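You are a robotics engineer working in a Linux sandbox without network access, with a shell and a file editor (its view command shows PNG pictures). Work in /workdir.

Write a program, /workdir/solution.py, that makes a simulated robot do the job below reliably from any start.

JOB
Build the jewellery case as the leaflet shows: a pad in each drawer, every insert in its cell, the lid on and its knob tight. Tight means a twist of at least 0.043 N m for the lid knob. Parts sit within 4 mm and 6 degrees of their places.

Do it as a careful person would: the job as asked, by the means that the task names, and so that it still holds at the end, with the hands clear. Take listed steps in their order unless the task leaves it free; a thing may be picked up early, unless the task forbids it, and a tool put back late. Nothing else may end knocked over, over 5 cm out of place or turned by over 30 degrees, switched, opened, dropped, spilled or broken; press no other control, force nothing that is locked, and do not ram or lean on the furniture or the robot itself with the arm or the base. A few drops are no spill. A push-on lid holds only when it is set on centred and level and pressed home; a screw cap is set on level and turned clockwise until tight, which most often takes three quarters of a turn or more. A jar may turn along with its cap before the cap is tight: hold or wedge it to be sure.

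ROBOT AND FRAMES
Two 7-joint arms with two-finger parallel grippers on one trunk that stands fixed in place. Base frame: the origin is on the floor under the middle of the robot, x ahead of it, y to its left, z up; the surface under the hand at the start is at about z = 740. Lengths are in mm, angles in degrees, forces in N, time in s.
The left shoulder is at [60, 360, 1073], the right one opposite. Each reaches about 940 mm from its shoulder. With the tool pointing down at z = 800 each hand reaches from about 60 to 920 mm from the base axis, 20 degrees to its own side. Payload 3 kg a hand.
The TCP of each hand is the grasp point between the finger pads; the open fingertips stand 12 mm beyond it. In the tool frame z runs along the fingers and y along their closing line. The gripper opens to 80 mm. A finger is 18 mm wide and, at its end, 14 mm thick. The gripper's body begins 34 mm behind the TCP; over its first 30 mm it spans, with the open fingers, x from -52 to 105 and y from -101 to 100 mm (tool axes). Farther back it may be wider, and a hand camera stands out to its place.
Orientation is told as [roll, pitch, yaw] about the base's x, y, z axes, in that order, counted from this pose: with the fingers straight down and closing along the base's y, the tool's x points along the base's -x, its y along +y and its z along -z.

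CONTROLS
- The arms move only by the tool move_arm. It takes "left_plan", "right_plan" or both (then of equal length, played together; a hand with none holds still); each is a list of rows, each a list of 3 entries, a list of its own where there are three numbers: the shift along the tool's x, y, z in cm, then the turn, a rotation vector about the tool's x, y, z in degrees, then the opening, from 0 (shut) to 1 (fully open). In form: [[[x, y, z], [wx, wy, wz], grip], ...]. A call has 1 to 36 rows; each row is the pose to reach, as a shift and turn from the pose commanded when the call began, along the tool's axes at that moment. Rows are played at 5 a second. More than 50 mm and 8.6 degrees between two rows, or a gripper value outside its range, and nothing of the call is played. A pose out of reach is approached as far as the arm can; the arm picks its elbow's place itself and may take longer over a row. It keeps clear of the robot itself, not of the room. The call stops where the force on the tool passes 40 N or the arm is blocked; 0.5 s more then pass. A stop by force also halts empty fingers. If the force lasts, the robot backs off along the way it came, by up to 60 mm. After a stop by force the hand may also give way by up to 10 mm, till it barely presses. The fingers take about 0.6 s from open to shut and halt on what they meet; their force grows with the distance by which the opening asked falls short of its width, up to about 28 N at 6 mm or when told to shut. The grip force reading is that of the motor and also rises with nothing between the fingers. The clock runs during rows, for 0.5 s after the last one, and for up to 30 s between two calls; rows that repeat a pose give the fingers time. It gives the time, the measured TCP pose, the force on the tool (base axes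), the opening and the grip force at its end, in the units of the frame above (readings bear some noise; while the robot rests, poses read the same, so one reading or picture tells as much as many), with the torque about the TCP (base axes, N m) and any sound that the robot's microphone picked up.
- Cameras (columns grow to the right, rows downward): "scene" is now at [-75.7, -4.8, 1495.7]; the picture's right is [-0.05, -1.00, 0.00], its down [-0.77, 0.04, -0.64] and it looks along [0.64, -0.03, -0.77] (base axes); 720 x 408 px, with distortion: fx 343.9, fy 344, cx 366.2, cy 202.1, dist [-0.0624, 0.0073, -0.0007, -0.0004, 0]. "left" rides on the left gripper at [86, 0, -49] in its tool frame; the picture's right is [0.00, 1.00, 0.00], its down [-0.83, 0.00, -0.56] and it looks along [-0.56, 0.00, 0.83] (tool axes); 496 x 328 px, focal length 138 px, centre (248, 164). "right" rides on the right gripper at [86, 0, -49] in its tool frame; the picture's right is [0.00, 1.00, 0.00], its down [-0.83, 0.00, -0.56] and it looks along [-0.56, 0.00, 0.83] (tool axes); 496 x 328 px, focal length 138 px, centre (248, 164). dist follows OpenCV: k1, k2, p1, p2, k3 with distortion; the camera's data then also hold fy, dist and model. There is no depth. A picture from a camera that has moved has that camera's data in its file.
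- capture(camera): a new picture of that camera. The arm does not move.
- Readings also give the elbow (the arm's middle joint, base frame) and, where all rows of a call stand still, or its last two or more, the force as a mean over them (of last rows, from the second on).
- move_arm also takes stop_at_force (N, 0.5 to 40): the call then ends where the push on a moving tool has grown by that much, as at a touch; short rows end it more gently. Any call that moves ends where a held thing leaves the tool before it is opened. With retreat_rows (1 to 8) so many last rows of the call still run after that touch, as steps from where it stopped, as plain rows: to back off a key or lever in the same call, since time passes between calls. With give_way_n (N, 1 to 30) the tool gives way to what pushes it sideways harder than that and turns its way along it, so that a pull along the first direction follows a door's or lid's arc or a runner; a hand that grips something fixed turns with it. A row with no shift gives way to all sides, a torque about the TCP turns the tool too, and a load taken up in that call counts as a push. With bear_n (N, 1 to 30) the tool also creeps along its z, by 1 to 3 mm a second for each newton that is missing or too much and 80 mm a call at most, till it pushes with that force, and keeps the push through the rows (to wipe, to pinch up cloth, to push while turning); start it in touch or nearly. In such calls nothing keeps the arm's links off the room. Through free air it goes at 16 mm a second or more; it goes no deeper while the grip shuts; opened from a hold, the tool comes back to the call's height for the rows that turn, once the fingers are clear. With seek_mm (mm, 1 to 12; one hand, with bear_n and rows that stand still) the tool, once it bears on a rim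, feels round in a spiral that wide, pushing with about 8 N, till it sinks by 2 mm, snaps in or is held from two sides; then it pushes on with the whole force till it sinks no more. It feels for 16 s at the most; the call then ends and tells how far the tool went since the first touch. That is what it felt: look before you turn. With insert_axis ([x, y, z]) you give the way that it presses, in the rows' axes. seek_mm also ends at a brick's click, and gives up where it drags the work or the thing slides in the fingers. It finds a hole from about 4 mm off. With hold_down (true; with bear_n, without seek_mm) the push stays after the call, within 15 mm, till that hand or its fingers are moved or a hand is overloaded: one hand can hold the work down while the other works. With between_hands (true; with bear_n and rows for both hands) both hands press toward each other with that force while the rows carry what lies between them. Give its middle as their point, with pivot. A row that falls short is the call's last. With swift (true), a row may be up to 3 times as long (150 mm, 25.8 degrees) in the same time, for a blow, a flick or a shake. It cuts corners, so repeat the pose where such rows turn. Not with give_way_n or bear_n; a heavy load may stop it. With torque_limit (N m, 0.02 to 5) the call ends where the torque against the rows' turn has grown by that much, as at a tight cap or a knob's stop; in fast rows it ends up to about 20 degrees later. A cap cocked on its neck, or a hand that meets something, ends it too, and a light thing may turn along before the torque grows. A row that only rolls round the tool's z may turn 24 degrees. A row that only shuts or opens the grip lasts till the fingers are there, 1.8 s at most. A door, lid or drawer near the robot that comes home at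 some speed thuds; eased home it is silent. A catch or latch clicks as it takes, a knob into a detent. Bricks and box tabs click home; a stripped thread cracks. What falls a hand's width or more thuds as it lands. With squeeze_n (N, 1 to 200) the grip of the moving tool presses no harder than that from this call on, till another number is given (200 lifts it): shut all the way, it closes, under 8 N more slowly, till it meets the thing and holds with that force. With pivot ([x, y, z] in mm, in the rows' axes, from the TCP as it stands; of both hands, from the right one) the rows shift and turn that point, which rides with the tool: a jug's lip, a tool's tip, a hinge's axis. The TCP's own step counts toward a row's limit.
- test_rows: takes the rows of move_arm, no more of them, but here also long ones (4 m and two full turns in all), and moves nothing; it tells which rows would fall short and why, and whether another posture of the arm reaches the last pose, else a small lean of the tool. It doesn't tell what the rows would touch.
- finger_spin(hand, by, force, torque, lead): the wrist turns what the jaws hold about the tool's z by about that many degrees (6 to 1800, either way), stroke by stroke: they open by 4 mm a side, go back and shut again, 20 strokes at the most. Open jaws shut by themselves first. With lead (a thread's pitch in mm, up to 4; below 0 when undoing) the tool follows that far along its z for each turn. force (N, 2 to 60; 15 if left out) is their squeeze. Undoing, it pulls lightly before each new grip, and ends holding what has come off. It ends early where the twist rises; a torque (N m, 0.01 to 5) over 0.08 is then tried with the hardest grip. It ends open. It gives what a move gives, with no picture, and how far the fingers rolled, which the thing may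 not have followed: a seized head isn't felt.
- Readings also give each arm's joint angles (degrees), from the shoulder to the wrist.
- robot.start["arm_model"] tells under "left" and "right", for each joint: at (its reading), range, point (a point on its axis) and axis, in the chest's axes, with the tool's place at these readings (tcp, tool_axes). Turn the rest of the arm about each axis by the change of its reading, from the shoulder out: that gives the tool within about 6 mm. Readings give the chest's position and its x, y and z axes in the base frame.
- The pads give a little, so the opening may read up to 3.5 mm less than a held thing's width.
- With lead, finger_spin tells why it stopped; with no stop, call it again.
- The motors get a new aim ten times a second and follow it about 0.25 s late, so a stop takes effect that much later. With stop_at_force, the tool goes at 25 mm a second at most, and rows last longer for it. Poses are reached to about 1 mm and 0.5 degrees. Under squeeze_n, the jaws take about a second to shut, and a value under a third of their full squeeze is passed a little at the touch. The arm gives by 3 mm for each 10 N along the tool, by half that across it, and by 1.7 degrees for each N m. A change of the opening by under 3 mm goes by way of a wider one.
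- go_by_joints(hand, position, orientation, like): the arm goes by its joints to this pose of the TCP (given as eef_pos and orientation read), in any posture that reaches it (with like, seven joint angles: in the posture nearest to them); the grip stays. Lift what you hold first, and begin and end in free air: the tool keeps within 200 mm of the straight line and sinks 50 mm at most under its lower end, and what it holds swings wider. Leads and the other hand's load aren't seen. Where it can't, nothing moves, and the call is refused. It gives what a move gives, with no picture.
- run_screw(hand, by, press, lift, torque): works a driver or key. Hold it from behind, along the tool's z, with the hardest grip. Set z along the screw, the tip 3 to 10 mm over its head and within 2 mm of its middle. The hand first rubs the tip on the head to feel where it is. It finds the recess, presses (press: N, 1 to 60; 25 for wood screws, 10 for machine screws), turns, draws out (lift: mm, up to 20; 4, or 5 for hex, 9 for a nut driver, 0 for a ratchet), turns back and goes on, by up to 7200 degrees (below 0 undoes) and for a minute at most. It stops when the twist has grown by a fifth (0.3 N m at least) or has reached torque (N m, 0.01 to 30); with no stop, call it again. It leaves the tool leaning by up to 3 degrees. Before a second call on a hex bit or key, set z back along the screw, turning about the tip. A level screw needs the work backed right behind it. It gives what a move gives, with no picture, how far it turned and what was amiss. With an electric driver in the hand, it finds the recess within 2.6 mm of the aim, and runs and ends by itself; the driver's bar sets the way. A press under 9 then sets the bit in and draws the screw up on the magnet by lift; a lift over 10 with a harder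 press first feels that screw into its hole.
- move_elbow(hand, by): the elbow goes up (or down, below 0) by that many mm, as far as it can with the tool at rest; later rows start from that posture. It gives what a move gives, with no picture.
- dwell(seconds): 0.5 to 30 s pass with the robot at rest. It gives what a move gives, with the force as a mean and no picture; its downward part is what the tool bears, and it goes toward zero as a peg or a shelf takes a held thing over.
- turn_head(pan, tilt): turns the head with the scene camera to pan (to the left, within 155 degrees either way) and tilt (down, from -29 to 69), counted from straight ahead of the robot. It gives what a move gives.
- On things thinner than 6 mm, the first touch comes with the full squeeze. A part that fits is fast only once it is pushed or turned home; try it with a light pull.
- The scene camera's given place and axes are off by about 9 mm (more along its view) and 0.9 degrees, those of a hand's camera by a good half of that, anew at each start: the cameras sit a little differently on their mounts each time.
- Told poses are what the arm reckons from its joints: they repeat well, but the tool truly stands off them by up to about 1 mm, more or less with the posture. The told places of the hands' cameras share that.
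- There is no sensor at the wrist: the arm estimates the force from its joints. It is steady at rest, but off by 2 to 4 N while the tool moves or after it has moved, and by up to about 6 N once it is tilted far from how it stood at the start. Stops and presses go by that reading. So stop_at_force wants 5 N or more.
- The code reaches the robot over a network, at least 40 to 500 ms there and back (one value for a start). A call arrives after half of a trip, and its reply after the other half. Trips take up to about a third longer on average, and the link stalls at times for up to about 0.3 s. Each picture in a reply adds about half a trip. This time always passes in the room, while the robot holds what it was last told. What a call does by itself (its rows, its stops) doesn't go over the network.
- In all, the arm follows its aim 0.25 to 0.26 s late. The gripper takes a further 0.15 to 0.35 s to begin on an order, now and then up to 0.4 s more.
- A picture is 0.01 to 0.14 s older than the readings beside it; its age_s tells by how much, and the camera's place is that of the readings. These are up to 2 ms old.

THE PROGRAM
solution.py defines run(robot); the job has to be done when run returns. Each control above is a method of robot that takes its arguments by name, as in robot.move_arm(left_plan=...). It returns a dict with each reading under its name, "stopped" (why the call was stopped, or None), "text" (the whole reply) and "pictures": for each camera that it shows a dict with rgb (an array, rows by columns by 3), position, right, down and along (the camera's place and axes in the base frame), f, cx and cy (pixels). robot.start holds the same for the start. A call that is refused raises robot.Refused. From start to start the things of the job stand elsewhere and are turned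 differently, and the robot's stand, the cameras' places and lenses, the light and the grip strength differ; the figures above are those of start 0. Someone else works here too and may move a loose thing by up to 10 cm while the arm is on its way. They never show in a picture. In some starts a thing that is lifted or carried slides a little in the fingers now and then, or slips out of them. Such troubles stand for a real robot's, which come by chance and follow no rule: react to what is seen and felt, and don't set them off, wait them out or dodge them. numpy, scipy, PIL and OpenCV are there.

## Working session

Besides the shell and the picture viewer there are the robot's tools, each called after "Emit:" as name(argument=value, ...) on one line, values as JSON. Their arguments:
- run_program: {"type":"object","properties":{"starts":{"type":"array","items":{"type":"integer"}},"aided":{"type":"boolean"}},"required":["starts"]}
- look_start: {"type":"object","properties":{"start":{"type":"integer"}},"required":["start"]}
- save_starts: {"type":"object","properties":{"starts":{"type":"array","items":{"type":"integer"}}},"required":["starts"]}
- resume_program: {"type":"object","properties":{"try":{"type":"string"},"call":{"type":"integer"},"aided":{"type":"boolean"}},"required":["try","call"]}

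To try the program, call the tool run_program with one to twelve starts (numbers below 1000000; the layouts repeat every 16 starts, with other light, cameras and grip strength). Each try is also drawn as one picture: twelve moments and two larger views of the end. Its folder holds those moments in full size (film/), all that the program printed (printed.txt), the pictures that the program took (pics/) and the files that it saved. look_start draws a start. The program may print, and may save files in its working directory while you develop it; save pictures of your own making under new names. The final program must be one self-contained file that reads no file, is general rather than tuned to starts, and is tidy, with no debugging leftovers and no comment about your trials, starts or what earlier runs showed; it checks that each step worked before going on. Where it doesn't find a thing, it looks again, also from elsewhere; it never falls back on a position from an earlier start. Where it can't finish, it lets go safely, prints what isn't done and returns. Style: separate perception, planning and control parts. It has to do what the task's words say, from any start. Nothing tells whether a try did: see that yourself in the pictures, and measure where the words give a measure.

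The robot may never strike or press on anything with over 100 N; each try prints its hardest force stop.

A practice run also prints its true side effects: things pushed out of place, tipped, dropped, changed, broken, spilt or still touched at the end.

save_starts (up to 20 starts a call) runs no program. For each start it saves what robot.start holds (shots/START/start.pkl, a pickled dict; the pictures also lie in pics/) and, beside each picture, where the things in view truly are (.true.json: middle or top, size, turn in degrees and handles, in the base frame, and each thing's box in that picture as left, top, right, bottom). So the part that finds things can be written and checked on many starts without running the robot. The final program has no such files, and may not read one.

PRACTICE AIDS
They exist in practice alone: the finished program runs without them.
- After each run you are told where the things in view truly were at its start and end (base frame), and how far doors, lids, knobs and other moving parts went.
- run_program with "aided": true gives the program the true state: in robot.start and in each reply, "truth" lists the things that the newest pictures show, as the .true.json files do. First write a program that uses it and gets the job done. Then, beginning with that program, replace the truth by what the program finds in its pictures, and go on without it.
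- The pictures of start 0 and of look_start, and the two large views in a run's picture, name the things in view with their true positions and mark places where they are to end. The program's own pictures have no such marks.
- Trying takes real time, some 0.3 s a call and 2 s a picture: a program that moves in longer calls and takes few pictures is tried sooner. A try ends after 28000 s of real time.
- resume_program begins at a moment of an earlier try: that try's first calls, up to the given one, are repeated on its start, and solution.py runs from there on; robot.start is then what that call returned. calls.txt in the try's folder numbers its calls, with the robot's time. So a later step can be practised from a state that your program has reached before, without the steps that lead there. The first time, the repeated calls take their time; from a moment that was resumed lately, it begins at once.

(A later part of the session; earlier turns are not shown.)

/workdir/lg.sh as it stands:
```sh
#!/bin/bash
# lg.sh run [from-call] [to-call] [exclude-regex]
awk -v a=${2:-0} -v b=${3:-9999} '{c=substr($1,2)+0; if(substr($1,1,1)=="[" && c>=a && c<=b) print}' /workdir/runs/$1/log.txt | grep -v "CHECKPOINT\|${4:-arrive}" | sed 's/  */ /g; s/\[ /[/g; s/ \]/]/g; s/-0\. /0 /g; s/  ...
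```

Emit:
run_program(starts=[56,57,58,59,60,61,62,63,64,65,66,67], aided=true)

```text
start 56: the program ran to its end; ended at 2003 s after 909 calls; force stops 3, the hardest at 40 N; side effects: none; picture: runs/024_start56/film.png
truly, at the start (base frame, mm): jewellery case middle [522.0, -72.0, 774.0], turned 97.0 degrees; small drawer middle [433.0, 156.0, 755.0], turned 135.0 degrees; drawer pad middle [736.0, -66.0, 748.0], turned -177.0 degrees; small drawer middle [800.0, 221.0, 755.0], turned 95.0 degrees; drawer pad middle [571.0, 151.0, 748.0], turned 29.0 degrees; small drawer middle [398.0, 3.0, 755.0], turned 178.0 degrees; drawer pad middle [690.0, 57.0, 748.0], turned 138.0 degrees; long divider middle [567.0, 359.0, 759.0], turned -3.0 degrees; short divider middle [565.0, 327.0, 759.0], turned -3.0 degrees; short divider middle [563.0, 295.0, 759.0], turned -3.0 degrees; ring roll middle [630.0, -555.0, 748.0], turned 61.0 degrees; ring roll middle [440.0, -410.0, 748.0], turned -20.0 degrees; ring roll middle [670.0, -403.0, 748.0], turned -20.0 degrees; watch pillow middle [419.0, -230.0, 753.0], turned 89.0 degrees; stud pad middle [648.0, -131.0, 748.0], turned -73.0 degrees; watch pillow middle [532.0, -452.0, 753.0], turned 56.0 degrees
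truly, at the end (base frame, mm): jewellery case middle [440.0, -102.0, 774.0], turned 178.0 degrees; long divider middle [440.0, -102.0, 793.0], turned -2.0 degrees; short divider middle [466.0, -103.0, 793.0], turned -92.0 degrees; short divider middle [414.0, -101.0, 793.0], turned -92.0 degrees; ring roll middle [493.0, -79.0, 787.0], turned 178.0 degrees; ring roll middle [492.0, -94.0, 787.0], turned -2.0 degrees; ring roll middle [494.0, -63.0, 787.0], turned -2.0 degrees; watch pillow middle [386.0, -124.0, 792.0], turned 178.0 degrees; stud pad middle [441.0, -77.0, 787.0], turned -2.0 degrees; watch pillow middle [439.0, -126.0, 792.0], turned 178.0 degrees; stud pad middle [388.0, -75.0, 787.0], turned -3.0 degrees; window lid middle [440.0, -102.0, 809.0], turned 178.0 degrees; lid knob middle [440.0, -102.0, 824.0], turned 66.0 degrees; ring box lid middle [561.0, 703.0, 750.0], turned 7.0 degrees; carton tray middle [614.0, -740.0, 775.0], turned -90.0 degrees; earring box lid middle [681.0, 702.0, 748.0], turned 86.0 degrees

start 57: the program ran to its end; ended at 2043 s after 875 calls; force stops 1, the hardest at 40 N; side effects: none; picture: runs/024_start57/film.png
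truly, at the start (base frame, mm): jewellery case middle [729.0, -62.0, 774.0], turned -82.0 degrees; small drawer middle [564.0, -113.0, 755.0], turned 90.0 degrees; drawer pad middle [773.0, 88.0, 748.0], turned -87.0 degrees; small drawer middle [531.0, 102.0, 755.0], turned -139.0 degrees; drawer pad middle [745.0, 200.0, 748.0], turned 141.0 degrees; small drawer middle [482.0, 234.0, 755.0], turned -80.0 degrees; drawer pad middle [744.0, 311.0, 748.0], turned -82.0 degrees; long divider middle [496.0, 412.0, 759.0], turned 6.0 degrees; short divider middle [499.0, 381.0, 759.0], turned 6.0 degrees; short divider middle [503.0, 349.0, 759.0], turned 6.0 degrees; ring roll middle [488.0, -358.0, 748.0], turned -91.0 degrees; ring roll middle [686.0, -512.0, 748.0], turned -44.0 degrees; ring roll middle [646.0, -406.0, 748.0], turned -60.0 degrees; watch pillow middle [463.0, -9.0, 753.0], turned 169.0 degrees; stud pad middle [640.0, -202.0, 748.0], turned -109.0 degrees; watch pillow middle [608.0, -288.0, 753.0], turned -36.0 degrees
truly, at the end (base frame, mm): jewellery case middle [501.0, -40.0, 774.0], turned -9.0 degrees; long divider middle [501.0, -39.0, 793.0], turned 170.0 degrees; short divider middle [475.0, -36.0, 793.0], turned -99.0 degrees; short divider middle [527.0, -44.0, 793.0], turned -99.0 degrees; ring roll middle [448.0, -40.0, 787.0], turned -9.0 degrees; ring roll middle [445.0, -56.0, 787.0], turned -9.0 degrees; ring roll middle [443.0, -71.0, 787.0], turned -9.0 degrees; watch pillow middle [557.0, -24.0, 792.0], turned -9.0 degrees; stud pad middle [549.0, -73.0, 787.0], turned 171.0 degrees; watch pillow middle [505.0, -15.0, 792.0], turned -10.0 degrees; stud pad middle [497.0, -64.0, 787.0], turned 170.0 degrees; window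 lid middle [501.0, -40.0, 809.0], turned 171.0 degrees; lid knob middle [501.0, -40.0, 824.0], turned 8.0 degrees; yellow t-shirt middle [559.0, -688.0, 773.0], its own corners (two of the hem, then the upper outer ends) [[539.0, -737.0, 746.0], [545.0, -671.0, 745.0], [539.0, -603.0, 745.0], [597.0, -754.0, 745.0]], the middle of its top edge [574.0, -633.0, 765.0], 20% lying open; carton tray middle [664.0, -690.0, 775.0], turned -90.0 degrees; ring box lid middle [611.0, 753.0, 750.0], turned 7.0 degrees

start 58: the program ran to its end; ended at 2162 s after 965 calls; force stops 2, the hardest at 40 N; side effects: none; picture: runs/024_start58/film.png
truly, at the start (base frame, mm): jewellery case middle [732.0, -2.0, 774.0], turned -115.0 degrees; small drawer middle [532.0, 120.0, 755.0], turned 174.0 degrees; drawer pad middle [640.0, 159.0, 748.0], turned -86.0 degrees; small drawer middle [498.0, 267.0, 755.0], turned -99.0 degrees; drawer pad middle [669.0, 237.0, 748.0], turned 81.0 degrees; small drawer middle [463.0, 398.0, 755.0], turned -18.0 degrees; drawer pad middle [832.0, 339.0, 748.0], turned 125.0 degrees; long divider middle [601.0, 479.0, 759.0], turned -7.0 degrees; short divider middle [597.0, 448.0, 759.0], turned -7.0 degrees; short divider middle [593.0, 416.0, 759.0], turned -7.0 degrees; ring roll middle [562.0, -22.0, 748.0], turned -115.0 degrees; ring roll middle [478.0, -218.0, 748.0], turned 20.0 degrees; ring roll middle [465.0, -133.0, 748.0], turned -78.0 degrees; watch pillow middle [565.0, -105.0, 753.0], turned -128.0 degrees; stud pad middle [553.0, -270.0, 748.0], turned -50.0 degrees; watch pillow middle [659.0, -325.0, 753.0], turned -73.0 degrees
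truly, at the end (base frame, mm): jewellery case middle [501.0, 79.0, 774.0], turned 170.0 degrees; long divider middle [501.0, 78.0, 793.0], turned 170.0 degrees; short divider middle [527.0, 74.0, 793.0], turned -99.0 degrees; short divider middle [474.0, 83.0, 793.0], turned -99.0 degrees; ring roll middle [557.0, 95.0, 794.0], turned -10.0 degrees; ring roll middle [555.0, 79.0, 787.0], turned -10.0 degrees; ring roll middle [560.0, 111.0, 787.0], turned -10.0 degrees; watch pillow middle [497.0, 54.0, 792.0], turned -10.0 degrees; stud pad middle [453.0, 112.0, 787.0], turned -10.0 degrees; watch pillow middle [445.0, 62.0, 792.0], turned 171.0 degrees; stud pad middle [506.0, 103.0, 787.0], turned -10.0 degrees; window lid middle [501.0, 78.0, 809.0], turned 171.0 degrees; lid knob middle [501.0, 78.0, 824.0], turned 126.0 degrees; yellow t-shirt middle [559.0, -638.0, 773.0], its own corners (two of the hem, then the upper outer ends) [[539.0, -687.0, 746.0], [545.0, -621.0, 745.0], [539.0, -553.0, 745.0], [597.0, -704.0, 745.0]], the middle of its top edge [574.0, -583.0, 765.0], 20% lying open; carton tray middle [664.0, -640.0, 775.0], turned -90.0 degrees; yellow t-shirt middle [769.0, -642.0, 773.0], its own corners (two of the hem, then the upper outer ends) [[789.0, -593.0, 746.0], [783.0, -659.0, 745.0], [789.0, -727.0, 745.0], [731.0, -576.0, 745.0]], the middle of its top edge [754.0, -697.0, 765.0], 20% lying open
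stuck: the ring roll can't be taken hold of

start 59: the program ran to its end; ended at 1739 s after 736 calls; force stops 1, the hardest at 40 N; side effects: none; picture: runs/024_start59/film.png
truly, at the start (base frame, mm): jewellery case middle [653.0, -131.0, 774.0], turned -165.0 degrees; small drawer middle [493.0, 16.0, 755.0], turned -89.0 degrees; drawer pad middle [628.0, 46.0, 748.0], turned -80.0 degrees; small drawer middle [480.0, 106.0, 755.0], turned -87.0 degrees; drawer pad middle [729.0, 39.0, 748.0], turned -177.0 degrees; small drawer middle [428.0, 181.0, 755.0], turned -94.0 degrees; drawer pad middle [751.0, 211.0, 748.0], turned 3.0 degrees; long divider middle [550.0, 317.0, 759.0], turned -8.0 degrees; short divider middle [546.0, 285.0, 759.0], turned -8.0 degrees; short divider middle [542.0, 254.0, 759.0], turned -8.0 degrees; ring roll middle [431.0, -433.0, 748.0], turned 121.0 degrees; ring roll middle [568.0, -487.0, 748.0], turned -128.0 degrees; ring roll middle [700.0, -566.0, 748.0], turned -168.0 degrees; watch pillow middle [432.0, -268.0, 753.0], turned 76.0 degrees; stud pad middle [512.0, -296.0, 748.0], turned -76.0 degrees; watch pillow middle [523.0, -582.0, 753.0], turned 42.0 degrees
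truly, at the end (base frame, mm): jewellery case middle [440.0, -124.0, 774.0], turned 172.0 degrees; small drawer middle [442.0, -117.0, 759.0], turned 172.0 degrees; small drawer middle [496.0, -125.0, 759.0], turned 172.0 degrees; long divider middle [441.0, -124.0, 793.0], turned 171.0 degrees; short divider middle [466.0, -127.0, 793.0], turned -98.0 degrees; short divider middle [415.0, -120.0, 793.0], turned -98.0 degrees; ring roll middle [498.0, -91.0, 787.0], turned 172.0 degrees; ring roll middle [493.0, -123.0, 787.0], turned 172.0 degrees; ring roll middle [496.0, -106.0, 787.0], turned -7.0 degrees; watch pillow middle [437.0, -148.0, 792.0], turned 171.0 degrees; stud pad middle [392.0, -91.0, 787.0], turned 172.0 degrees; watch pillow middle [385.0, -141.0, 792.0], turned 171.0 degrees; stud pad middle [444.0, -99.0, 787.0], turned -8.0 degrees; window lid middle [440.0, -124.0, 809.0], turned 172.0 degrees; lid knob middle [440.0, -124.0, 824.0], turned 10.0 degrees; ring box lid middle [561.0, 653.0, 750.0], turned 7.0 degrees

start 60: the program ran to its end; ended at 2135 s after 819 calls; force stops 0; side effects: none; picture: runs/024_start60/film.png
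truly, at the start (base frame, mm): jewellery case middle [789.0, 56.0, 774.0], turned -167.0 degrees; small drawer middle [576.0, 74.0, 755.0], turned 31.0 degrees; drawer pad middle [851.0, 194.0, 748.0], turned -84.0 degrees; small drawer middle [545.0, 207.0, 755.0], turned -109.0 degrees; drawer pad middle [703.0, 215.0, 748.0], turned -93.0 degrees; small drawer middle [489.0, 356.0, 755.0], turned -166.0 degrees; drawer pad middle [767.0, 351.0, 748.0], turned -73.0 degrees; long divider middle [598.0, 451.0, 759.0], turned 5.0 degrees; short divider middle [601.0, 419.0, 759.0], turned 5.0 degrees; short divider middle [604.0, 387.0, 759.0], turned 5.0 degrees; ring roll middle [614.0, -62.0, 748.0], turned 37.0 degrees; ring roll middle [602.0, -137.0, 748.0], turned -128.0 degrees; ring roll middle [503.0, -340.0, 748.0], turned -8.0 degrees; watch pillow middle [613.0, -238.0, 753.0], turned 171.0 degrees; stud pad middle [790.0, -448.0, 748.0], turned 95.0 degrees; watch pillow middle [713.0, -333.0, 753.0], turned 76.0 degrees
truly, at the end (base frame, mm): jewellery case middle [539.0, 60.0, 774.0], turned 179.0 degrees; small drawer middle [484.0, 68.0, 759.0], turned 179.0 degrees; small drawer middle [540.0, 67.0, 759.0], turned 179.0 degrees; small drawer middle [595.0, 66.0, 759.0], turned 179.0 degrees; long divider middle [539.0, 60.0, 793.0], turned 179.0 degrees; short divider middle [566.0, 60.0, 793.0], turned -91.0 degrees; short divider middle [513.0, 61.0, 793.0], turned -91.0 degrees; ring roll middle [592.0, 69.0, 787.0], turned 179.0 degrees; ring roll middle [592.0, 100.0, 787.0], turned 179.0 degrees; ring roll middle [592.0, 84.0, 787.0], turned -2.0 degrees; watch pillow middle [540.0, 35.0, 792.0], turned 179.0 degrees; stud pad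 middle [486.0, 86.0, 787.0], turned -1.0 degrees; watch pillow middle [486.0, 36.0, 792.0], turned -2.0 degrees; stud pad middle [540.0, 85.0, 787.0], turned -1.0 degrees; window lid middle [540.0, 60.0, 809.0], turned 0.0 degrees; lid knob middle [540.0, 60.0, 824.0], turned 32.0 degrees

start 61: the program ran to its end; ended at 2702 s after 1037 calls; force stops 52, the hardest at 62 N; side effects: none; picture: runs/024_start61/film.png
truly, at the start (base frame, mm): jewellery case middle [756.0, 11.0, 774.0], turned 28.0 degrees; small drawer middle [626.0, 158.0, 755.0], turned -77.0 degrees; drawer pad middle [496.0, -11.0, 748.0], turned -10.0 degrees; small drawer middle [556.0, 243.0, 755.0], turned -88.0 degrees; drawer pad middle [782.0, 220.0, 748.0], turned -71.0 degrees; small drawer middle [612.0, 328.0, 755.0], turned -96.0 degrees; drawer pad middle [848.0, 310.0, 748.0], turned 88.0 degrees; long divider middle [711.0, 462.0, 759.0], turned 9.0 degrees; short divider middle [716.0, 430.0, 759.0], turned 9.0 degrees; short divider middle [721.0, 399.0, 759.0], turned 9.0 degrees; ring roll middle [586.0, -41.0, 748.0], turned -86.0 degrees; ring roll middle [683.0, -242.0, 748.0], turned -109.0 degrees; ring roll middle [768.0, -181.0, 748.0], turned 92.0 degrees; watch pillow middle [561.0, -274.0, 753.0], turned -17.0 degrees; stud pad middle [604.0, -169.0, 748.0], turned -9.0 degrees; watch pillow middle [555.0, -428.0, 753.0], turned 134.0 degrees
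truly, at the end (base frame, mm): jewellery case middle [658.0, 198.0, 774.0], turned -88.0 degrees; small drawer middle [650.0, 198.0, 759.0], turned -89.0 degrees; drawer pad middle [651.0, 142.0, 754.0], turned 91.0 degrees; small drawer middle [650.0, 253.0, 759.0], turned -88.0 degrees; small drawer middle [646.0, 143.0, 759.0], turned -89.0 degrees; long divider middle [659.0, 186.0, 817.0], turned -81.0 degrees; short divider middle [655.0, 212.0, 816.0], turned 2.0 degrees; short divider middle [579.0, 142.0, 755.0], turned 79.0 degrees; ring roll middle [647.0, 251.0, 787.0], turned -88.0 degrees; ring roll middle [616.0, 250.0, 787.0], turned -88.0 degrees; ring roll middle [631.0, 251.0, 787.0], turned 92.0 degrees; watch pillow middle [542.0, 161.0, 753.0], turned 69.0 degrees; stud pad middle [683.0, 186.0, 787.0], turned 93.0 degrees; watch pillow middle [555.0, -428.0, 753.0], turned 134.0 degrees; stud pad middle [634.0, 145.0, 787.0], turned -89.0 degrees; window lid middle [871.0, -242.0, 750.0], turned 97.0 degrees
stuck: the ring roll can't be taken hold of
stuck: the stud pad is nowhere to be seen
stuck: a watch pillow doesn't go in
stuck: a watch pillow doesn't go in

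start 62: the program ran to its end; ended at 2076 s after 866 calls; force stops 0; side effects: none; picture: runs/024_start62/film.png
truly, at the start (base frame, mm): jewellery case middle [711.0, -164.0, 774.0], turned -93.0 degrees; small drawer middle [440.0, 75.0, 755.0], turned 171.0 degrees; drawer pad middle [735.0, 80.0, 748.0], turned -9.0 degrees; small drawer middle [501.0, -107.0, 755.0], turned -14.0 degrees; drawer pad middle [624.0, 162.0, 748.0], turned 97.0 degrees; small drawer middle [463.0, 239.0, 755.0], turned -140.0 degrees; drawer pad middle [623.0, 7.0, 748.0], turned 164.0 degrees; long divider middle [627.0, 308.0, 759.0], turned 6.0 degrees; short divider middle [631.0, 277.0, 759.0], turned 6.0 degrees; short divider middle [634.0, 245.0, 759.0], turned 6.0 degrees; ring roll middle [573.0, -561.0, 748.0], turned 109.0 degrees; ring roll middle [506.0, -571.0, 748.0], turned -48.0 degrees; ring roll middle [792.0, -346.0, 748.0], turned -125.0 degrees; watch pillow middle [456.0, -311.0, 753.0], turned 103.0 degrees; stud pad middle [585.0, -246.0, 748.0], turned -162.0 degrees; watch pillow middle [493.0, -461.0, 753.0], turned 93.0 degrees
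truly, at the end (base frame, mm): jewellery case middle [700.0, -53.0, 774.0], turned -82.0 degrees; small drawer middle [693.0, -54.0, 759.0], turned -82.0 degrees; small drawer middle [701.0, -108.0, 759.0], turned -82.0 degrees; small drawer middle [686.0, 1.0, 759.0], turned -82.0 degrees; long divider middle [700.0, -53.0, 793.0], turned -82.0 degrees; short divider middle [696.0, -27.0, 793.0], turned 8.0 degrees; short divider middle [704.0, -79.0, 793.0], turned 8.0 degrees; ring roll middle [668.0, -4.0, 787.0], turned -83.0 degrees; ring roll middle [684.0, -2.0, 787.0], turned 98.0 degrees; ring roll middle [652.0, -7.0, 787.0], turned 97.0 degrees; watch pillow middle [724.0, -49.0, 792.0], turned -82.0 degrees; stud pad middle [683.0, -109.0, 787.0], turned -82.0 degrees; watch pillow middle [732.0, -101.0, 792.0], turned 98.0 degrees; stud pad middle [675.0, -57.0, 787.0], turned 98.0 degrees; window lid middle [700.0, -53.0, 809.0], turned -82.0 degrees; lid knob middle [700.0, -53.0, 824.0], turned 53.0 degrees

start 63: the program ran to its end; ended at 1812 s after 797 calls; force stops 0; side effects: none; picture: runs/024_start63/film.png
truly, at the start (base frame, mm): jewellery case middle [745.0, -22.0, 774.0], turned -23.0 degrees; small drawer middle [501.0, 86.0, 755.0], turned -93.0 degrees; drawer pad middle [541.0, -19.0, 748.0], turned -50.0 degrees; small drawer middle [618.0, 181.0, 755.0], turned -89.0 degrees; drawer pad middle [720.0, 300.0, 748.0], turned -109.0 degrees; small drawer middle [459.0, 286.0, 755.0], turned -154.0 degrees; drawer pad middle [759.0, 154.0, 748.0], turned 7.0 degrees; long divider middle [587.0, 432.0, 759.0], turned 1.0 degrees; short divider middle [587.0, 400.0, 759.0], turned 1.0 degrees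; short divider middle [588.0, 368.0, 759.0], turned 1.0 degrees; ring roll middle [521.0, -235.0, 748.0], turned -17.0 degrees; ring roll middle [651.0, -411.0, 748.0], turned -116.0 degrees; ring roll middle [583.0, -505.0, 748.0], turned 158.0 degrees; watch pillow middle [590.0, -159.0, 753.0], turned -176.0 degrees; stud pad middle [512.0, -394.0, 748.0], turned 140.0 degrees; watch pillow middle [485.0, -156.0, 753.0], turned 168.0 degrees
truly, at the end (base frame, mm): jewellery case middle [561.0, -44.0, 774.0], turned 171.0 degrees; small drawer middle [507.0, -29.0, 759.0], turned 171.0 degrees; small drawer middle [563.0, -38.0, 759.0], turned 172.0 degrees; small drawer middle [617.0, -46.0, 759.0], turned 172.0 degrees; long divider middle [561.0, -44.0, 793.0], turned -8.0 degrees; short divider middle [587.0, -48.0, 793.0], turned -98.0 degrees; short divider middle [536.0, -40.0, 793.0], turned -99.0 degrees; ring roll middle [615.0, -43.0, 787.0], turned 172.0 degrees; ring roll middle [619.0, -12.0, 787.0], turned 172.0 degrees; ring roll middle [617.0, -27.0, 787.0], turned -8.0 degrees; watch pillow middle [558.0, -69.0, 792.0], turned 171.0 degrees; stud pad middle [564.0, -19.0, 787.0], turned 171.0 degrees; watch pillow middle [507.0, -61.0, 792.0], turned 171.0 degrees; stud pad middle [513.0, -12.0, 787.0], turned -8.0 degrees; window lid middle [561.0, -44.0, 809.0], turned 172.0 degrees; lid knob middle [561.0, -44.0, 824.0], turned -166.0 degrees

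start 64: the program ran to its end; ended at 2091 s after 875 calls; force stops 0; side effects: none; picture: runs/024_start64/film.png
truly, at the start (base frame, mm): jewellery case middle [618.0, -116.0, 774.0], turned 87.0 degrees; small drawer middle [503.0, -53.0, 755.0], turned 10.0 degrees; drawer pad middle [677.0, 41.0, 748.0], turned -125.0 degrees; small drawer middle [399.0, 27.0, 755.0], turned -15.0 degrees; drawer pad middle [642.0, 149.0, 748.0], turned 88.0 degrees; small drawer middle [456.0, 169.0, 755.0], turned 158.0 degrees; drawer pad middle [613.0, 236.0, 748.0], turned 100.0 degrees; long divider middle [542.0, 378.0, 759.0], turned 1.0 degrees; short divider middle [543.0, 346.0, 759.0], turned 1.0 degrees; short divider middle [544.0, 314.0, 759.0], turned 1.0 degrees; ring roll middle [659.0, -529.0, 748.0], turned -32.0 degrees; ring roll middle [406.0, -405.0, 748.0], turned -30.0 degrees; ring roll middle [524.0, -454.0, 748.0], turned 70.0 degrees; watch pillow middle [410.0, -89.0, 753.0], turned 120.0 degrees; stud pad middle [469.0, -321.0, 748.0], turned -170.0 degrees; watch pillow middle [486.0, -207.0, 753.0], turned -3.0 degrees
truly, at the end (base frame, mm): jewellery case middle [540.0, -18.0, 774.0], turned 40.0 degrees; long divider middle [541.0, -18.0, 793.0], turned -140.0 degrees; short divider middle [520.0, -35.0, 793.0], turned -50.0 degrees; short divider middle [561.0, -1.0, 793.0], turned -50.0 degrees; ring roll middle [517.0, -71.0, 787.0], turned -139.0 degrees; ring roll middle [527.0, -83.0, 787.0], turned -140.0 degrees; watch pillow middle [565.0, 34.0, 792.0], turned 40.0 degrees; stud pad middle [597.0, -4.0, 787.0], turned -140.0 degrees; watch pillow middle [526.0, 1.0, 792.0], turned 40.0 degrees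; stud pad middle [557.0, -37.0, 787.0], turned 39.0 degrees; window lid middle [540.0, -18.0, 809.0], turned -140.0 degrees; lid knob middle [540.0, -18.0, 824.0], turned 63.0 degrees; ring box lid middle [561.0, 703.0, 750.0], turned 7.0 degrees; carton tray middle [614.0, -740.0, 775.0], turned -90.0 degrees; yellow t-shirt middle [510.0, -738.0, 773.0], its own corners (two of the hem, then the upper outer ends) [[490.0, -787.0, 746.0], [495.0, -721.0, 745.0], [489.0, -653.0, 745.0], [547.0, -804.0, 745.0]], the middle of its top edge [524.0, -683.0, 765.0], 20% lying open; earring box lid middle [681.0, 702.0, 748.0], turned 86.0 degrees

start 65: the program ran to its end; ended at 1875 s after 840 calls; force stops 0; side effects: none; picture: runs/024_start65/film.png
truly, at the start (base frame, mm): jewellery case middle [712.0, 83.0, 774.0], turned -131.0 degrees; small drawer middle [429.0, 2.0, 755.0], turned -179.0 degrees; drawer pad middle [550.0, 7.0, 748.0], turned 146.0 degrees; small drawer middle [463.0, 281.0, 755.0], turned -175.0 degrees; drawer pad middle [876.0, 250.0, 748.0], turned 107.0 degrees; small drawer middle [579.0, 269.0, 755.0], turned -33.0 degrees; drawer pad middle [756.0, 397.0, 748.0], turned 37.0 degrees; long divider middle [541.0, 507.0, 759.0], turned 4.0 degrees; short divider middle [543.0, 475.0, 759.0], turned 4.0 degrees; short divider middle [546.0, 443.0, 759.0], turned 4.0 degrees; ring roll middle [485.0, -230.0, 748.0], turned -90.0 degrees; ring roll middle [503.0, -353.0, 748.0], turned 85.0 degrees; ring roll middle [548.0, -123.0, 748.0], turned -117.0 degrees; watch pillow middle [482.0, 144.0, 753.0], turned -82.0 degrees; stud pad middle [551.0, -246.0, 748.0], turned -98.0 degrees; watch pillow middle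 [572.0, -351.0, 753.0], turned -123.0 degrees
truly, at the end (base frame, mm): jewellery case middle [640.0, 101.0, 774.0], turned 142.0 degrees; small drawer middle [688.0, 72.0, 759.0], turned 142.0 degrees; small drawer middle [601.0, 140.0, 759.0], turned 141.0 degrees; small drawer middle [645.0, 106.0, 759.0], turned 142.0 degrees; long divider middle [641.0, 101.0, 793.0], turned -38.0 degrees; short divider middle [661.0, 85.0, 793.0], turned -128.0 degrees; short divider middle [620.0, 117.0, 793.0], turned -129.0 degrees; ring roll middle [706.0, 101.0, 787.0], turned -39.0 degrees; ring roll middle [687.0, 76.0, 787.0], turned -39.0 degrees; ring roll middle [697.0, 88.0, 787.0], turned -39.0 degrees; watch pillow middle [625.0, 81.0, 792.0], turned 142.0 degrees; stud pad middle [656.0, 121.0, 787.0], turned -38.0 degrees; watch pillow middle [584.0, 114.0, 792.0], turned -39.0 degrees; stud pad middle [615.0, 153.0, 787.0], turned -38.0 degrees; window lid middle [641.0, 101.0, 809.0], turned 142.0 degrees; lid knob middle [641.0, 101.0, 824.0], turned -25.0 degrees

start 66: the program ran to its end; ended at 1763 s after 760 calls; force stops 0; side effects: none; picture: runs/024_start66/film.png
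truly, at the start (base frame, mm): jewellery case middle [752.0, 15.0, 774.0], turned 171.0 degrees; small drawer middle [496.0, 66.0, 755.0], turned 115.0 degrees; drawer pad middle [630.0, 166.0, 748.0], turned -90.0 degrees; small drawer middle [501.0, 194.0, 755.0], turned -88.0 degrees; drawer pad middle [575.0, -124.0, 748.0], turned 152.0 degrees; small drawer middle [539.0, 297.0, 755.0], turned -97.0 degrees; drawer pad middle [802.0, 175.0, 748.0], turned 140.0 degrees; long divider middle [667.0, 429.0, 759.0], turned -3.0 degrees; short divider middle [665.0, 397.0, 759.0], turned -3.0 degrees; short divider middle [663.0, 365.0, 759.0], turned -3.0 degrees; ring roll middle [449.0, -491.0, 748.0], turned -78.0 degrees; ring roll middle [767.0, -393.0, 748.0], turned -104.0 degrees; ring roll middle [441.0, -195.0, 748.0], turned 121.0 degrees; watch pillow middle [607.0, -427.0, 753.0], turned 170.0 degrees; stud pad middle [451.0, -35.0, 748.0], turned 33.0 degrees; watch pillow middle [547.0, -255.0, 753.0], turned -99.0 degrees
truly, at the end (base frame, mm): jewellery case middle [575.0, 37.0, 774.0], turned -98.0 degrees; small drawer middle [568.0, 38.0, 759.0], turned -98.0 degrees; small drawer middle [561.0, -18.0, 759.0], turned -98.0 degrees; small drawer middle [576.0, 93.0, 759.0], turned -98.0 degrees; long divider middle [576.0, 37.0, 793.0], turned -98.0 degrees; short divider middle [579.0, 63.0, 793.0], turned -8.0 degrees; short divider middle [572.0, 10.0, 793.0], turned -8.0 degrees; ring roll middle [559.0, 92.0, 787.0], turned 82.0 degrees; ring roll middle [574.0, 90.0, 787.0], turned 82.0 degrees; ring roll middle [543.0, 94.0, 787.0], turned -97.0 degrees; watch pillow middle [593.0, -19.0, 792.0], turned -98.0 degrees; stud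 pad middle [551.0, 40.0, 787.0], turned 82.0 degrees; watch pillow middle [600.0, 33.0, 792.0], turned -98.0 degrees; stud pad middle [544.0, -13.0, 787.0], turned -98.0 degrees; window lid middle [575.0, 37.0, 809.0], turned -97.0 degrees; lid knob middle [575.0, 37.0, 824.0], turned -51.0 degrees
stuck: the ring roll can't be taken hold of

start 67: the program ran to its end; ended at 1968 s after 837 calls; force stops 0; side effects: none; picture: runs/024_start67/film.png
truly, at the start (base frame, mm): jewellery case middle [695.0, -9.0, 774.0], turned -147.0 degrees; small drawer middle [485.0, 4.0, 755.0], turned -92.0 degrees; drawer pad middle [715.0, 158.0, 748.0], turned -100.0 degrees; small drawer middle [482.0, 223.0, 755.0], turned -90.0 degrees; drawer pad middle [622.0, 285.0, 748.0], turned -35.0 degrees; small drawer middle [467.0, 92.0, 755.0], turned 107.0 degrees; drawer pad middle [448.0, 398.0, 748.0], turned 21.0 degrees; long divider middle [594.0, 479.0, 759.0], turned 4.0 degrees; short divider middle [595.0, 447.0, 759.0], turned 4.0 degrees; short divider middle [597.0, 415.0, 759.0], turned 4.0 degrees; ring roll middle [409.0, -243.0, 748.0], turned -54.0 degrees; ring roll middle [439.0, -323.0, 748.0], turned -118.0 degrees; ring roll middle [757.0, -459.0, 748.0], turned 161.0 degrees; watch pillow middle [421.0, -101.0, 753.0], turned 152.0 degrees; stud pad middle [587.0, -396.0, 748.0], turned 148.0 degrees; watch pillow middle [456.0, -429.0, 753.0], turned -29.0 degrees
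truly, at the end (base frame, mm): jewellery case middle [560.0, 16.0, 774.0], turned -106.0 degrees; small drawer middle [539.0, -35.0, 759.0], turned -106.0 degrees; small drawer middle [569.0, 71.0, 759.0], turned -106.0 degrees; small drawer middle [554.0, 18.0, 759.0], turned -106.0 degrees; long divider middle [561.0, 16.0, 793.0], turned 74.0 degrees; short divider middle [568.0, 42.0, 793.0], turned -16.0 degrees; short divider middle [553.0, -10.0, 793.0], turned -16.0 degrees; ring roll middle [566.0, 70.0, 787.0], turned 75.0 degrees; ring roll middle [551.0, 74.0, 787.0], turned -106.0 degrees; watch pillow middle [584.0, 8.0, 792.0], turned 74.0 degrees; stud pad middle [537.0, 23.0, 787.0], turned 74.0 degrees; watch pillow middle [570.0, -42.0, 792.0], turned 74.0 degrees; stud pad middle [522.0, -28.0, 787.0], turned -106.0 degrees; window lid middle [560.0, 16.0, 809.0], turned -106.0 degrees; lid knob middle [560.0, 16.0, 824.0], turned -88.0 degrees; carton tray middle [614.0, -640.0, 775.0], turned -90.0 degrees
```

```bash
cd /workdir && ./sm.sh 024 2>&1 | cut -c1-260 | grep -v "^ *[0-9]* [a-z ]*: \[[^]]*\]$"; grep -h "passed its limit" runs/024_start5*/log.txt | grep "travel failed" | cut -c1-120
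```

```text
== 024_start56 47 grips
 279 long divider: [296 z1 t90] <332 STOPPED stopped in row 28 (left hand): t>
 333 REAL short divider: [350 z1 t90] <357 STOPPED stopped in row 4 (left hand): th>
 358 REAL short divider: [375 z1 t90] <401 STOPPED stopped in row 8 (right hand): i>
 413 short divider: [430 z1 t90] <453 STOPPED stopped in row 8 (right hand): i>
 699 lid: [716 z77 t9 ?] turn [743 z10 t0 ?] <765 STOPPED stopped in row 2 (left hand): th>
 785 knob: [802 z11 t180 ?] turn [831 z10 t66 ?] turn
 837 REAL knob: <838 STOPPED stopped in row 2 (right hand): t> [854 z11 t90 ?] turn [883 z11 t0 ?]
== 024_start57 45 grips
 138 drawer: [155 z25 t90] turn [182 z25 t90] turn [209 z14 t0 true d1 z10 t0]
 364 long divider: [381 z1 t90] <429 STOPPED stopped in row 8 (left hand): it>
 439 short divider: [456 z37 t86] turn [484 z1 t90]
 753 lid: [770 z43 t37 ?] turn <779 STOPPED stopped in row 1 (right hand): t> [797 z10 t0 ?]
== 024_start58 45 grips
 <28 pick failed>
 317 short divider: [334 z52 t180 true d3 z53 t0] turn [360 z1 t90]
 522 excess ring roll 14.08 [572 z62 t90 true d1 z59 t38] <572 STUCK the ring roll can't be taken hold >
 583 stud pad: [600 z7 t0] <609 STOPPED stopped in row 10 (right hand): >
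 610 REAL stud pad: [627 z7 t0 true d425 z8 t0]
 655 stud pad: [672 z7 t0] <683 travel failed (6.00,0.34) (-26.20,12.70,>
 715 watch pillow: [732 z12 t0] <766 STOPPED stopped in row 15 (right hand): >
 816 lid: [833 z10 t0 ?] <880 STOPPED stopped in row 8 (left hand): it>
== 024_start59 38 grips
 375 ring roll: [392 z8 t0] <400 STOPPED stopped in row 16 (right hand): >
 401 REAL ring roll: [418 z8 t0]
 505 stud pad: [546 z61 t92 true d14 z76 t2] turn [574 z7 t0] <666 STOPPED stopped in row 1 (right hand): t>
== 024_start60 42 grips
 537 stud pad: [571 z76 t0] turn [598 z7 t0]
== 024_start61 36 grips
 165 drawer pad: [182 z36 t0] turn [210 z7 t0]
 274 drawer: [291 z14 t0 true d0 z10 t0] <416 STOPPED stopped in row 8 (left hand): it>
 490 ring roll: [519 z56 t74 true d1 z56 t34] <519 STUCK the ring roll can't be taken hold >
 527 stud pad: [544 z7 t0 true d149 z8 t0] <577 STOPPED stopped in row 16 (right hand): > <577 travel failed (40.89,1.54) (0.20,28.70,3> <578 STOPPED stopped in row 6 (right hand): t> <578 travel failed (40.27,2.30) (0.70,28.30,2> <578 SETBACK the right arm di
 585 REAL stud pad: [602 z52 t52 true d3 z59 t38] turn <607 pick failed 14.06> <619 travel failed (6.32,0.88) (27.30,34.80,1> [669 z12 t174 true d12 z47 t0] <669 STUCK the stud pad is nowhere to be seen>
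 754 excess watch pillow 10.61 [772 z65 t4]
 779 excess watch pillow 10.71 [797 z65 t2] turn <804 STOPPED stopped in row 19 (left hand): t> <804 travel failed (44.04,13.82) (-23.70,40.7> <805 STOPPED stopped in row 6 (left hand): th> <805 travel failed (33.94,8.22) (-25.40,41.10> <805 SETBACK the left a
== 024_start62 44 grips
 88 drawer pad: [105 z7 t0] <188 SETBACK something is in the drawer's way>
 189 drawer: [206 z16 t2 true d1 z10 t0] turn [232 z14 t0 true d1 z10 t0]
 376 long divider: [393 z46 t76] turn [420 z1 t90] <426 STOPPED stopped in row 11 (left hand): t>
 427 REAL long divider: [444 z1 t90]
== 024_start63 42 grips
 72 drawer pad: [89 z66 t23] turn [118 z7 t0]
 622 lid: [639 z55 t30 ?] turn [666 z10 t0 ?]
 695 knob: [712 z75 t0 ?] turn [739 z11 t90 ?] turn [768 z11 t0 ?]
== 024_start64 45 grips
 69 case: [86 z34 t0] <122 pick failed>
 373 short divider: [390 z41 t98] turn [418 z1 t90]
 801 knob: [818 z83 t0 ?] turn [845 z11 t0 ?]
== 024_start65 44 grips
 508 stud pad: [525 z22 t90] turn [553 z7 t0]
 687 knob: [704 z11 t180 ?] turn [731 z14 t168 ?] turn <739 pick failed -0.38> [757 z11 t180 ?] turn <765 pick failed -0.21> [783 z9 t66 ?] turn [811 z11 t0 ?]
== 024_start66 38 grips
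 <33 SETBACK something is in the drawer's way> [54 z14 t0 true d5 z15 t0]
 215 drawer: [232 z14 t0 true d1 z10 t0] <334 STOPPED stopped in row 8 (left hand): it>
 442 ring roll: [459 z62 t90 true d4 z56 t34] <459 STUCK the ring roll can't be taken hold > <467 STOPPED stopped in row 14 (right hand): >
 468 REAL stud pad: [485 z7 t0 true d140 z8 t0]
 493 stud pad: [510 z7 t0] <535 pick failed>
 570 watch pillow: [587 z81 t6] turn [617 z12 t0]
== 024_start67 44 grips
 241 long divider: [267 z36 t95] turn [294 z1 t90]
 349 short divider: [366 z1 t90] turn [394 z1 t90]
```

```bash
cd /workdir && for s in 56 57 58 59; do echo == $s; grep -n -B4 -A2 "passed its limit" runs/024_start$s/log.txt | grep -v "CHECKPOINT\|arrive" | sed 's/  */ /g' | cut -c1-170; done | head -90
```

```text
== 56
668-[761 1576] feel [ -0. -0. -20.07] [ 0.1 -0.6 -16.9] [-1.5 -0.4 2. ] False
669-[761 1576] short 0.17
670-[762 1578] press 15 {} [ 439.2 -102.7 824. ] [-4.3 3. 14.2] (left joints allow a turn about the tool's z of: [110.0, -280.0],stops so far: 2, the hardest at 40 N)
671:[765 1582] STOPPED stopped in row 2 (left hand): the force on the tool passed its limit at 40 N (the readings are from after the stop); the commanded pose is now the 
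672-[766 1584] feel [-0. -0. -3.29] [-0.2 0. -0.1] [-0.4 0.5 0.8] True
673-[766 1584] excess lid 0.19
== 57
676-[774 1712] feel [ -5.63 7.98 -12.64] [ -6.6 8.1 -12.4] [-0.2 1. 0.9] False
677-[775 1713] grip lid 3.40 5 44.50
678-[778 1720] feel [ -0. -0. -25.3] [ -0.1 0. -24.2] [-1.7 0.5 2.4] False
679:[779 1721] STOPPED stopped in row 1 (right hand): the force on the tool passed its limit at 40 N (the readings are from after the stop); the commanded pose is now the
681-[783 1728] JOINTS right (62,10,-48,131,10,42,67)
== 58
686-[761 1592] lengthwise 5.00
687-[763 1595] feel [ 0.41 -0.23 -24.6 ] [ 0.5 -1.1 -25.4] [0.5 1.8 0.4] False
688-[765 1600] grip watch pillow 34.20 46.30 3.80
689-[765 1600] FORCED watch pillow 10 39 [ 603.55 -225.54 773.4 ]
690:[766 1603] STOPPED stopped in row 15 (right hand): the force on the tool passed its limit at 40 N (the readings are from after the stop); the commanded pose is now th
691-[766 1603] DROPPED watch pillow [ 594.66 -209.01 758. ] 0.00
692-[766 1603] SETBACK the watch pillow slipped out of the fingers
== 59
599-[664 1447] feel [ -0. -0. -19.5] [ 0.3 -0.3 -16.7] [-0.8 -0.7 1.6] True
600-[664 1447] short -0.20
601-[665 1449] press 15 {} [ 441.2 -120.5 823.3] [-3.5 -2.2 14. ] (right joints allow a turn about the tool's z of: [310.0, -100.0])
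602:[666 1451] STOPPED stopped in row 1 (right hand): the force on the tool passed its limit at 40 N (the readings are from after the stop); the commanded pose is now the
603-[669 1456] feel [-0. -0. -7.2] [ 0.5 -0.5 -4.9] [-1.4 1.1 5.2] False
604-[669 1456] excess lid -0.70
```

```bash
cd /workdir && W=170 ./lg.sh 024_start58 470 573 "JOINTS" | head -70
```

```text
474 fallen 72.00 0.85 ([563.68 -189.84 748.35],0.00)
474 FOUND ring roll [563.68 -189.84 748.35] 0.00 true ((563.00,-190.00,748.00),0)
474 fill a ring roll (0.00,right,[563.68 -189.84 740.])
476 standing case 0.98 [-0.08 -0.43 0 0 0 -0.01] v117
478 standing ring roll 1.00 [-0.35 0.44 0 0 0 0.23] v118
480 feel [-0.38 -0.71 -17.1] [0. -0.9 -17.6] [0.4 0.6 0.8] False
481 grip ring roll 47.90 48.10 25.10
483 TRUE ring roll tool-axes [0.94 0.45 -0.16] yaw -0.50 tilt 0
483 measure ring roll 1.00 [0. 0 1.6 0 0.23 0.] v119
483 measure case 0.61 [-0.15 1.1 -0.01 0 0 -0.28] v119
484 arrive [0.56 0.7 1.02]
485 arrive [0.52 0.45 0.64]
486 arrive [0.07 0.2 0.24]
487 feel [0 0 -11.99] [0.6 0 -12.] [0.2 1. 1.] False
487 short -0.01
488 sideways [0.01 -2. 0.] [-0.3 -1.2 0.1]
489 sideways [0.01 -2. 0.] [0.2 -2.5 0.1]
493 feel [0 0 -35.29] [-0.1 0.8 -32.9] [0.8 1.3 -0.4] True
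493 excess ring roll -0.61
494 fill a ring roll None
494 aside ring roll (3.48,left,[490. -85.])
497 standing ring roll 0.56 [0.81 0.25 0 0 0 -1.46] v120
499 feel [3.07 -0.36 -21.48] [2.9 -1.1 -21.3] [-0.1 0.1 -0.7] False
500 grip ring roll 14.40 14.50 24.90
502 feel [0 0 -12.3] [0.2 -0.9 -12.] [-1.3 0.6 -0.4] False
504 fill a ring roll (1.00,left,[490. -85. 740.])
506 standing case 0.99 [-0.15 -0.08 0 0 0 0.28] v121
508 standing ring roll 1.00 [-0.28 2.04 0 0 0 -1.] v122
510 feel [2.69 -0.53 -18.3] [2.6 -0.5 -17.5] [-0.5 -0.6 0.5] False
511 grip ring roll 47.90 48.10 25.00
513 TRUE ring roll tool-axes [-0.49 -0.78 -0.45] yaw -0.20 tilt 0
513 measure ring roll 0.98 [0.01 0 -1.13 0 -1.45 -0.] v123
513 measure case 0.89 [0.82 -0.17 0.01 0 0 -0.12] v123
514 arrive [2.63 0.55 1.92]
515 arrive [0.13 0.67 0.22]
516 arrive [0.03 0.17 0.22]
517 feel [0 0 -11.98] [0.4 0.1 -12.] [-0.2 -0.6 -0.7] False
517 short -0.02
521 feel [0 0 -35.48] [-0.2 0 -17.8] [-0.4 -1. 1.3] True
522 feel [0 0 -17.68] [0.3 -0.3 -0.6] [-1.2 -0.7 2.9] True
522 excess ring roll 14.08
532 fallen 8.87 0.64 ([554.57 106.93 801.44],89.69)
540 fallen 15.35 0.13 ([554.23 105.43 802.57],90.00)
548 fallen 3.45 0.30 ([575.1 105.45 804.41],92.19)
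556 fallen 3.85 0.00 ([555.27 116.89 802.57],90.00)
564 fallen 14.41 0.62 ([556.1 110.36 807.28],24.61)
572 fallen 5.96 0.36 ([554.32 105.68 802.57],90.00)
572 FOUND ring roll [554.32 105.68 802.57] 90.00 true ((554.00,107.00,799.00),38)
572 options 0 ()
572 room ring roll None
572 STUCK the ring roll can't be taken hold of
572 fill a stud pad (0.00,right,[553.51 -269.09 740.])
573 wound (-81.80,25.60,61.30,112.40,-26.70,57.80,-137.40)
```

```bash
cd /workdir && for f in runs/01[5-9]_*/log.txt runs/02[0-4]_*/log.txt; do grep -v "CHECKPOINT\|JOINTS" $f | awk -v f=$f '/STOPPED.*passed its limit/{ n++; if(n<=2){ match($0,/row [0-9]+/); r=substr($0,RSTART,RLENGTH); match($0,/at [0-9]+ N/); print substr(f,6,12), $1, r, substr($0,RSTART,RLENGTH), "<=", substr(p,1,90)} } {p=$0}'; done | sed 's/  */ /g'
```

```text
015_start7/l [253 row 12 at 40 N <= [252 608] short 15.33
018_start27/ [56 row 12 at 40 N <= [55 152] feel [-0. -0. -9.] [ 0.8 -0.2 -5.2] [ 2.6 1.8 -1.4] True
018_start27/ [124 row 6 at 40 N <= [123 304] feel [-0. -0. -9.] [-0.2 -0.4 -5.7] [1.5 1. 0.5] True
021_start38/ [403 row 7 at 40 N <= [402 888] grip ring roll 14.30 14.50 33.40
021_start38/ [608 row 7 at 40 N <= [607 1352] lengthwise 2.00
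022_start48/ [460 row 19 at 40 N <= [459 1055] grip long divider 1.60 2.40 36.30
022_start55/ [849 row 6 at 40 N <= [847 2011] grip knob 23.20 23.20 21.80
022_start55/ [851 row 5 at 48 N <= [850 2019] SETBACK the left arm didn't get there
024_start56/ [765 row 2 at 40 N <= [762 1578] press 15 {} [ 439.2 -102.7 824. ] [-4.3 3. 14.2] (left joints allow a turn a
024_start57/ [779 row 1 at 40 N <= [778 1720] feel [ -0. -0. -25.3] [ -0.1 0. -24.2] [-1.7 0.5 2.4] False
024_start58/ [766 row 15 at 40 N <= [765 1600] FORCED watch pillow 10 39 [ 603.55 -225.54 773.4 ]
024_start59/ [666 row 1 at 40 N <= [665 1449] press 15 {} [ 441.2 -120.5 823.3] [-3.5 -2.2 14. ] (right joints allow a turn 
024_start61/ [577 row 16 at 44 N <= [576 1192] short 3.20
024_start61/ [578 row 6 at 47 N <= [577 1195] travel failed (40.89,1.54) (0.20,28.70,30.20,126.60,-30.20,30.30,-6.20) (right 
```

```bash
cd /workdir && grep -h "STOPPED" runs/024_start5[6-9]/log.txt | grep -v "left the tool" | cut -c1-260; grep -h "stops so far" runs/024_start5[6-9]/log.txt | sed 's/^\(\[[0-9]* [0-9]*\] [a-z]* [0-9a-z]*\).*\(stops so far: [0-9]*\).*/\1 \2/'; W=170 ./lg.sh 024_start59 655 672 JOINTS; W=170 ./lg.sh 024_start56 750 767 xx
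```

```text
[401 820] STOPPED stopped in row 8 (right hand): it sank and bears again, or is held from two sides; the commanded pose is now the measured one
[453 934] STOPPED stopped in row 8 (right hand): it sank and bears again, or is held from two sides; the commanded pose is now the measured one
[765 1582] STOPPED stopped in row 2 (left hand): the force on the tool passed its limit at 40 N (the readings are from after the stop); the commanded pose is now the measured one
[429 963] STOPPED stopped in row 8 (left hand): it sank and bears again, or is held from two sides; the commanded pose is now the measured one
[779 1721] STOPPED stopped in row 1 (right hand): the force on the tool passed its limit at 40 N (the readings are from after the stop); the commanded pose is now the measured one
[766 1603] STOPPED stopped in row 15 (right hand): the force on the tool passed its limit at 40 N (the readings are from after the stop); the commanded pose is now the measured one
[880 1866] STOPPED stopped in row 8 (left hand): it sank and bears again, or is held from two sides; the commanded pose is now the measured one
[666 1451] STOPPED stopped in row 1 (right hand): the force on the tool passed its limit at 40 N (the readings are from after the stop); the commanded pose is now the measured one
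[401 820] press 8 stops so far: 1
[453 934] press 8 stops so far: 1
[762 1578] press 15 stops so far: 2
[896 1881] spin  stops so far: 3
[898 1912] spin  stops so far: 3
[900 1942] spin  stops so far: 3
[902 1980] spin  stops so far: 3
[904 1994] spin  stops so far: 3
[813 1801] press 15 stops so far: 1
[862 1919] spin  stops so far: 1
[864 1949] spin  stops so far: 1
[866 1980] spin  stops so far: 1
[868 2019] spin  stops so far: 1
[870 2033] spin  stops so far: 1
[683 1422] travel failed stops so far: 1
[851 1802] press 8 stops so far: 2
[880 1866] press 8 stops so far: 2
[902 1916] press 15 stops so far: 2
[952 2047] spin  stops so far: 2
[954 2075] spin  stops so far: 2
[956 2104] spin  stops so far: 2
[958 2140] spin  stops so far: 2
[960 2154] spin  stops so far: 2
[722 1590] press 8 stops so far: 1
[723 1618] spin  stops so far: 1
[725 1648] spin  stops so far: 1
[727 1678] spin  stops so far: 1
[729 1716] spin  stops so far: 1
[731 1730] spin  stops so far: 1
655 feel [-0.2 0.67 -13.5] [0. 0.5 -13.4] [-0.8 0 2.5] False
656 grip lid 3.70 5 20.90
658 measure lid 0.41 [-0.02 0 -0.42 0 -0.24 -0.05] v154
658 measure case 0.77 [-0.43 -0.23 0 0 0 0.09] v154
659 arrive [0.55 1.12 2.01]
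660 arrive [0.42 0.48 0.91]
661 arrive [0.67 0.33 0.85]
662 arrive [0.51 0.44 0.61]
663 arrive [0.55 0.62 0.51]
664 feel [0 0 -19.5] [0.3 -0.3 -16.7] [-0.8 -0.7 1.6] True
664 short -0.20
665 press 15 {} [441.2 -120.5 823.3] [-3.5 -2.2 14.] (right joints allow a turn about the tool's z of: [310.0, -100.0])
666 STOPPED stopped in row 1 (right hand): the force on the tool passed its limit at 40 N (the readings are from after the stop); the commanded pose is now the measured o
669 feel [0 0 -7.2] [0.5 -0.5 -4.9] [-1.4 1.1 5.2] False
669 excess lid -0.70
670 fill the knob (0.00,right,[644.02 -552.37 740.])
672 measure lid 0.81 [0.04 -0.47 0.68 0 0 0.13] v155
751 feel [0.5 0.16 -13.8] [0.7 0.1 -13.5] [-1.6 -0.9 -0.5] False
752 grip lid 3.50 5 24.40
755 JOINTS left (61,27,-10,116,8,36,-134)
755 measure lid 0.45 [0.07 0 -0.18 0 0.25 0.04] v168
755 measure case 0.80 [-0.24 -0.25 0 0 0 0.07] v168
756 arrive [0.34 0.46 1.21]
757 arrive [0.76 0.67 0.9]
758 arrive [0.23 0.47 0.41]
759 arrive [0.44 0.36 0.87]
760 arrive [0.51 0.57 1.]
761 feel [0 0 -20.07] [0.1 -0.6 -16.9] [-1.5 -0.4 2.] False
761 short 0.17
762 press 15 {} [439.2 -102.7 824.] [-4.3 3. 14.2] (left joints allow a turn about the tool's z of: [110.0, -280.0],stops so far: 2, the hardest at 40 N)
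765 STOPPED stopped in row 2 (left hand): the force on the tool passed its limit at 40 N (the readings are from after the stop); the commanded pose is now the measured on
766 feel [0 0 -3.29] [-0.2 0 -0.1] [-0.4 0.5 0.8] True
766 excess lid 0.19
767 fill the knob None
767 aside knob (2.59,right,[460. -535.])
```

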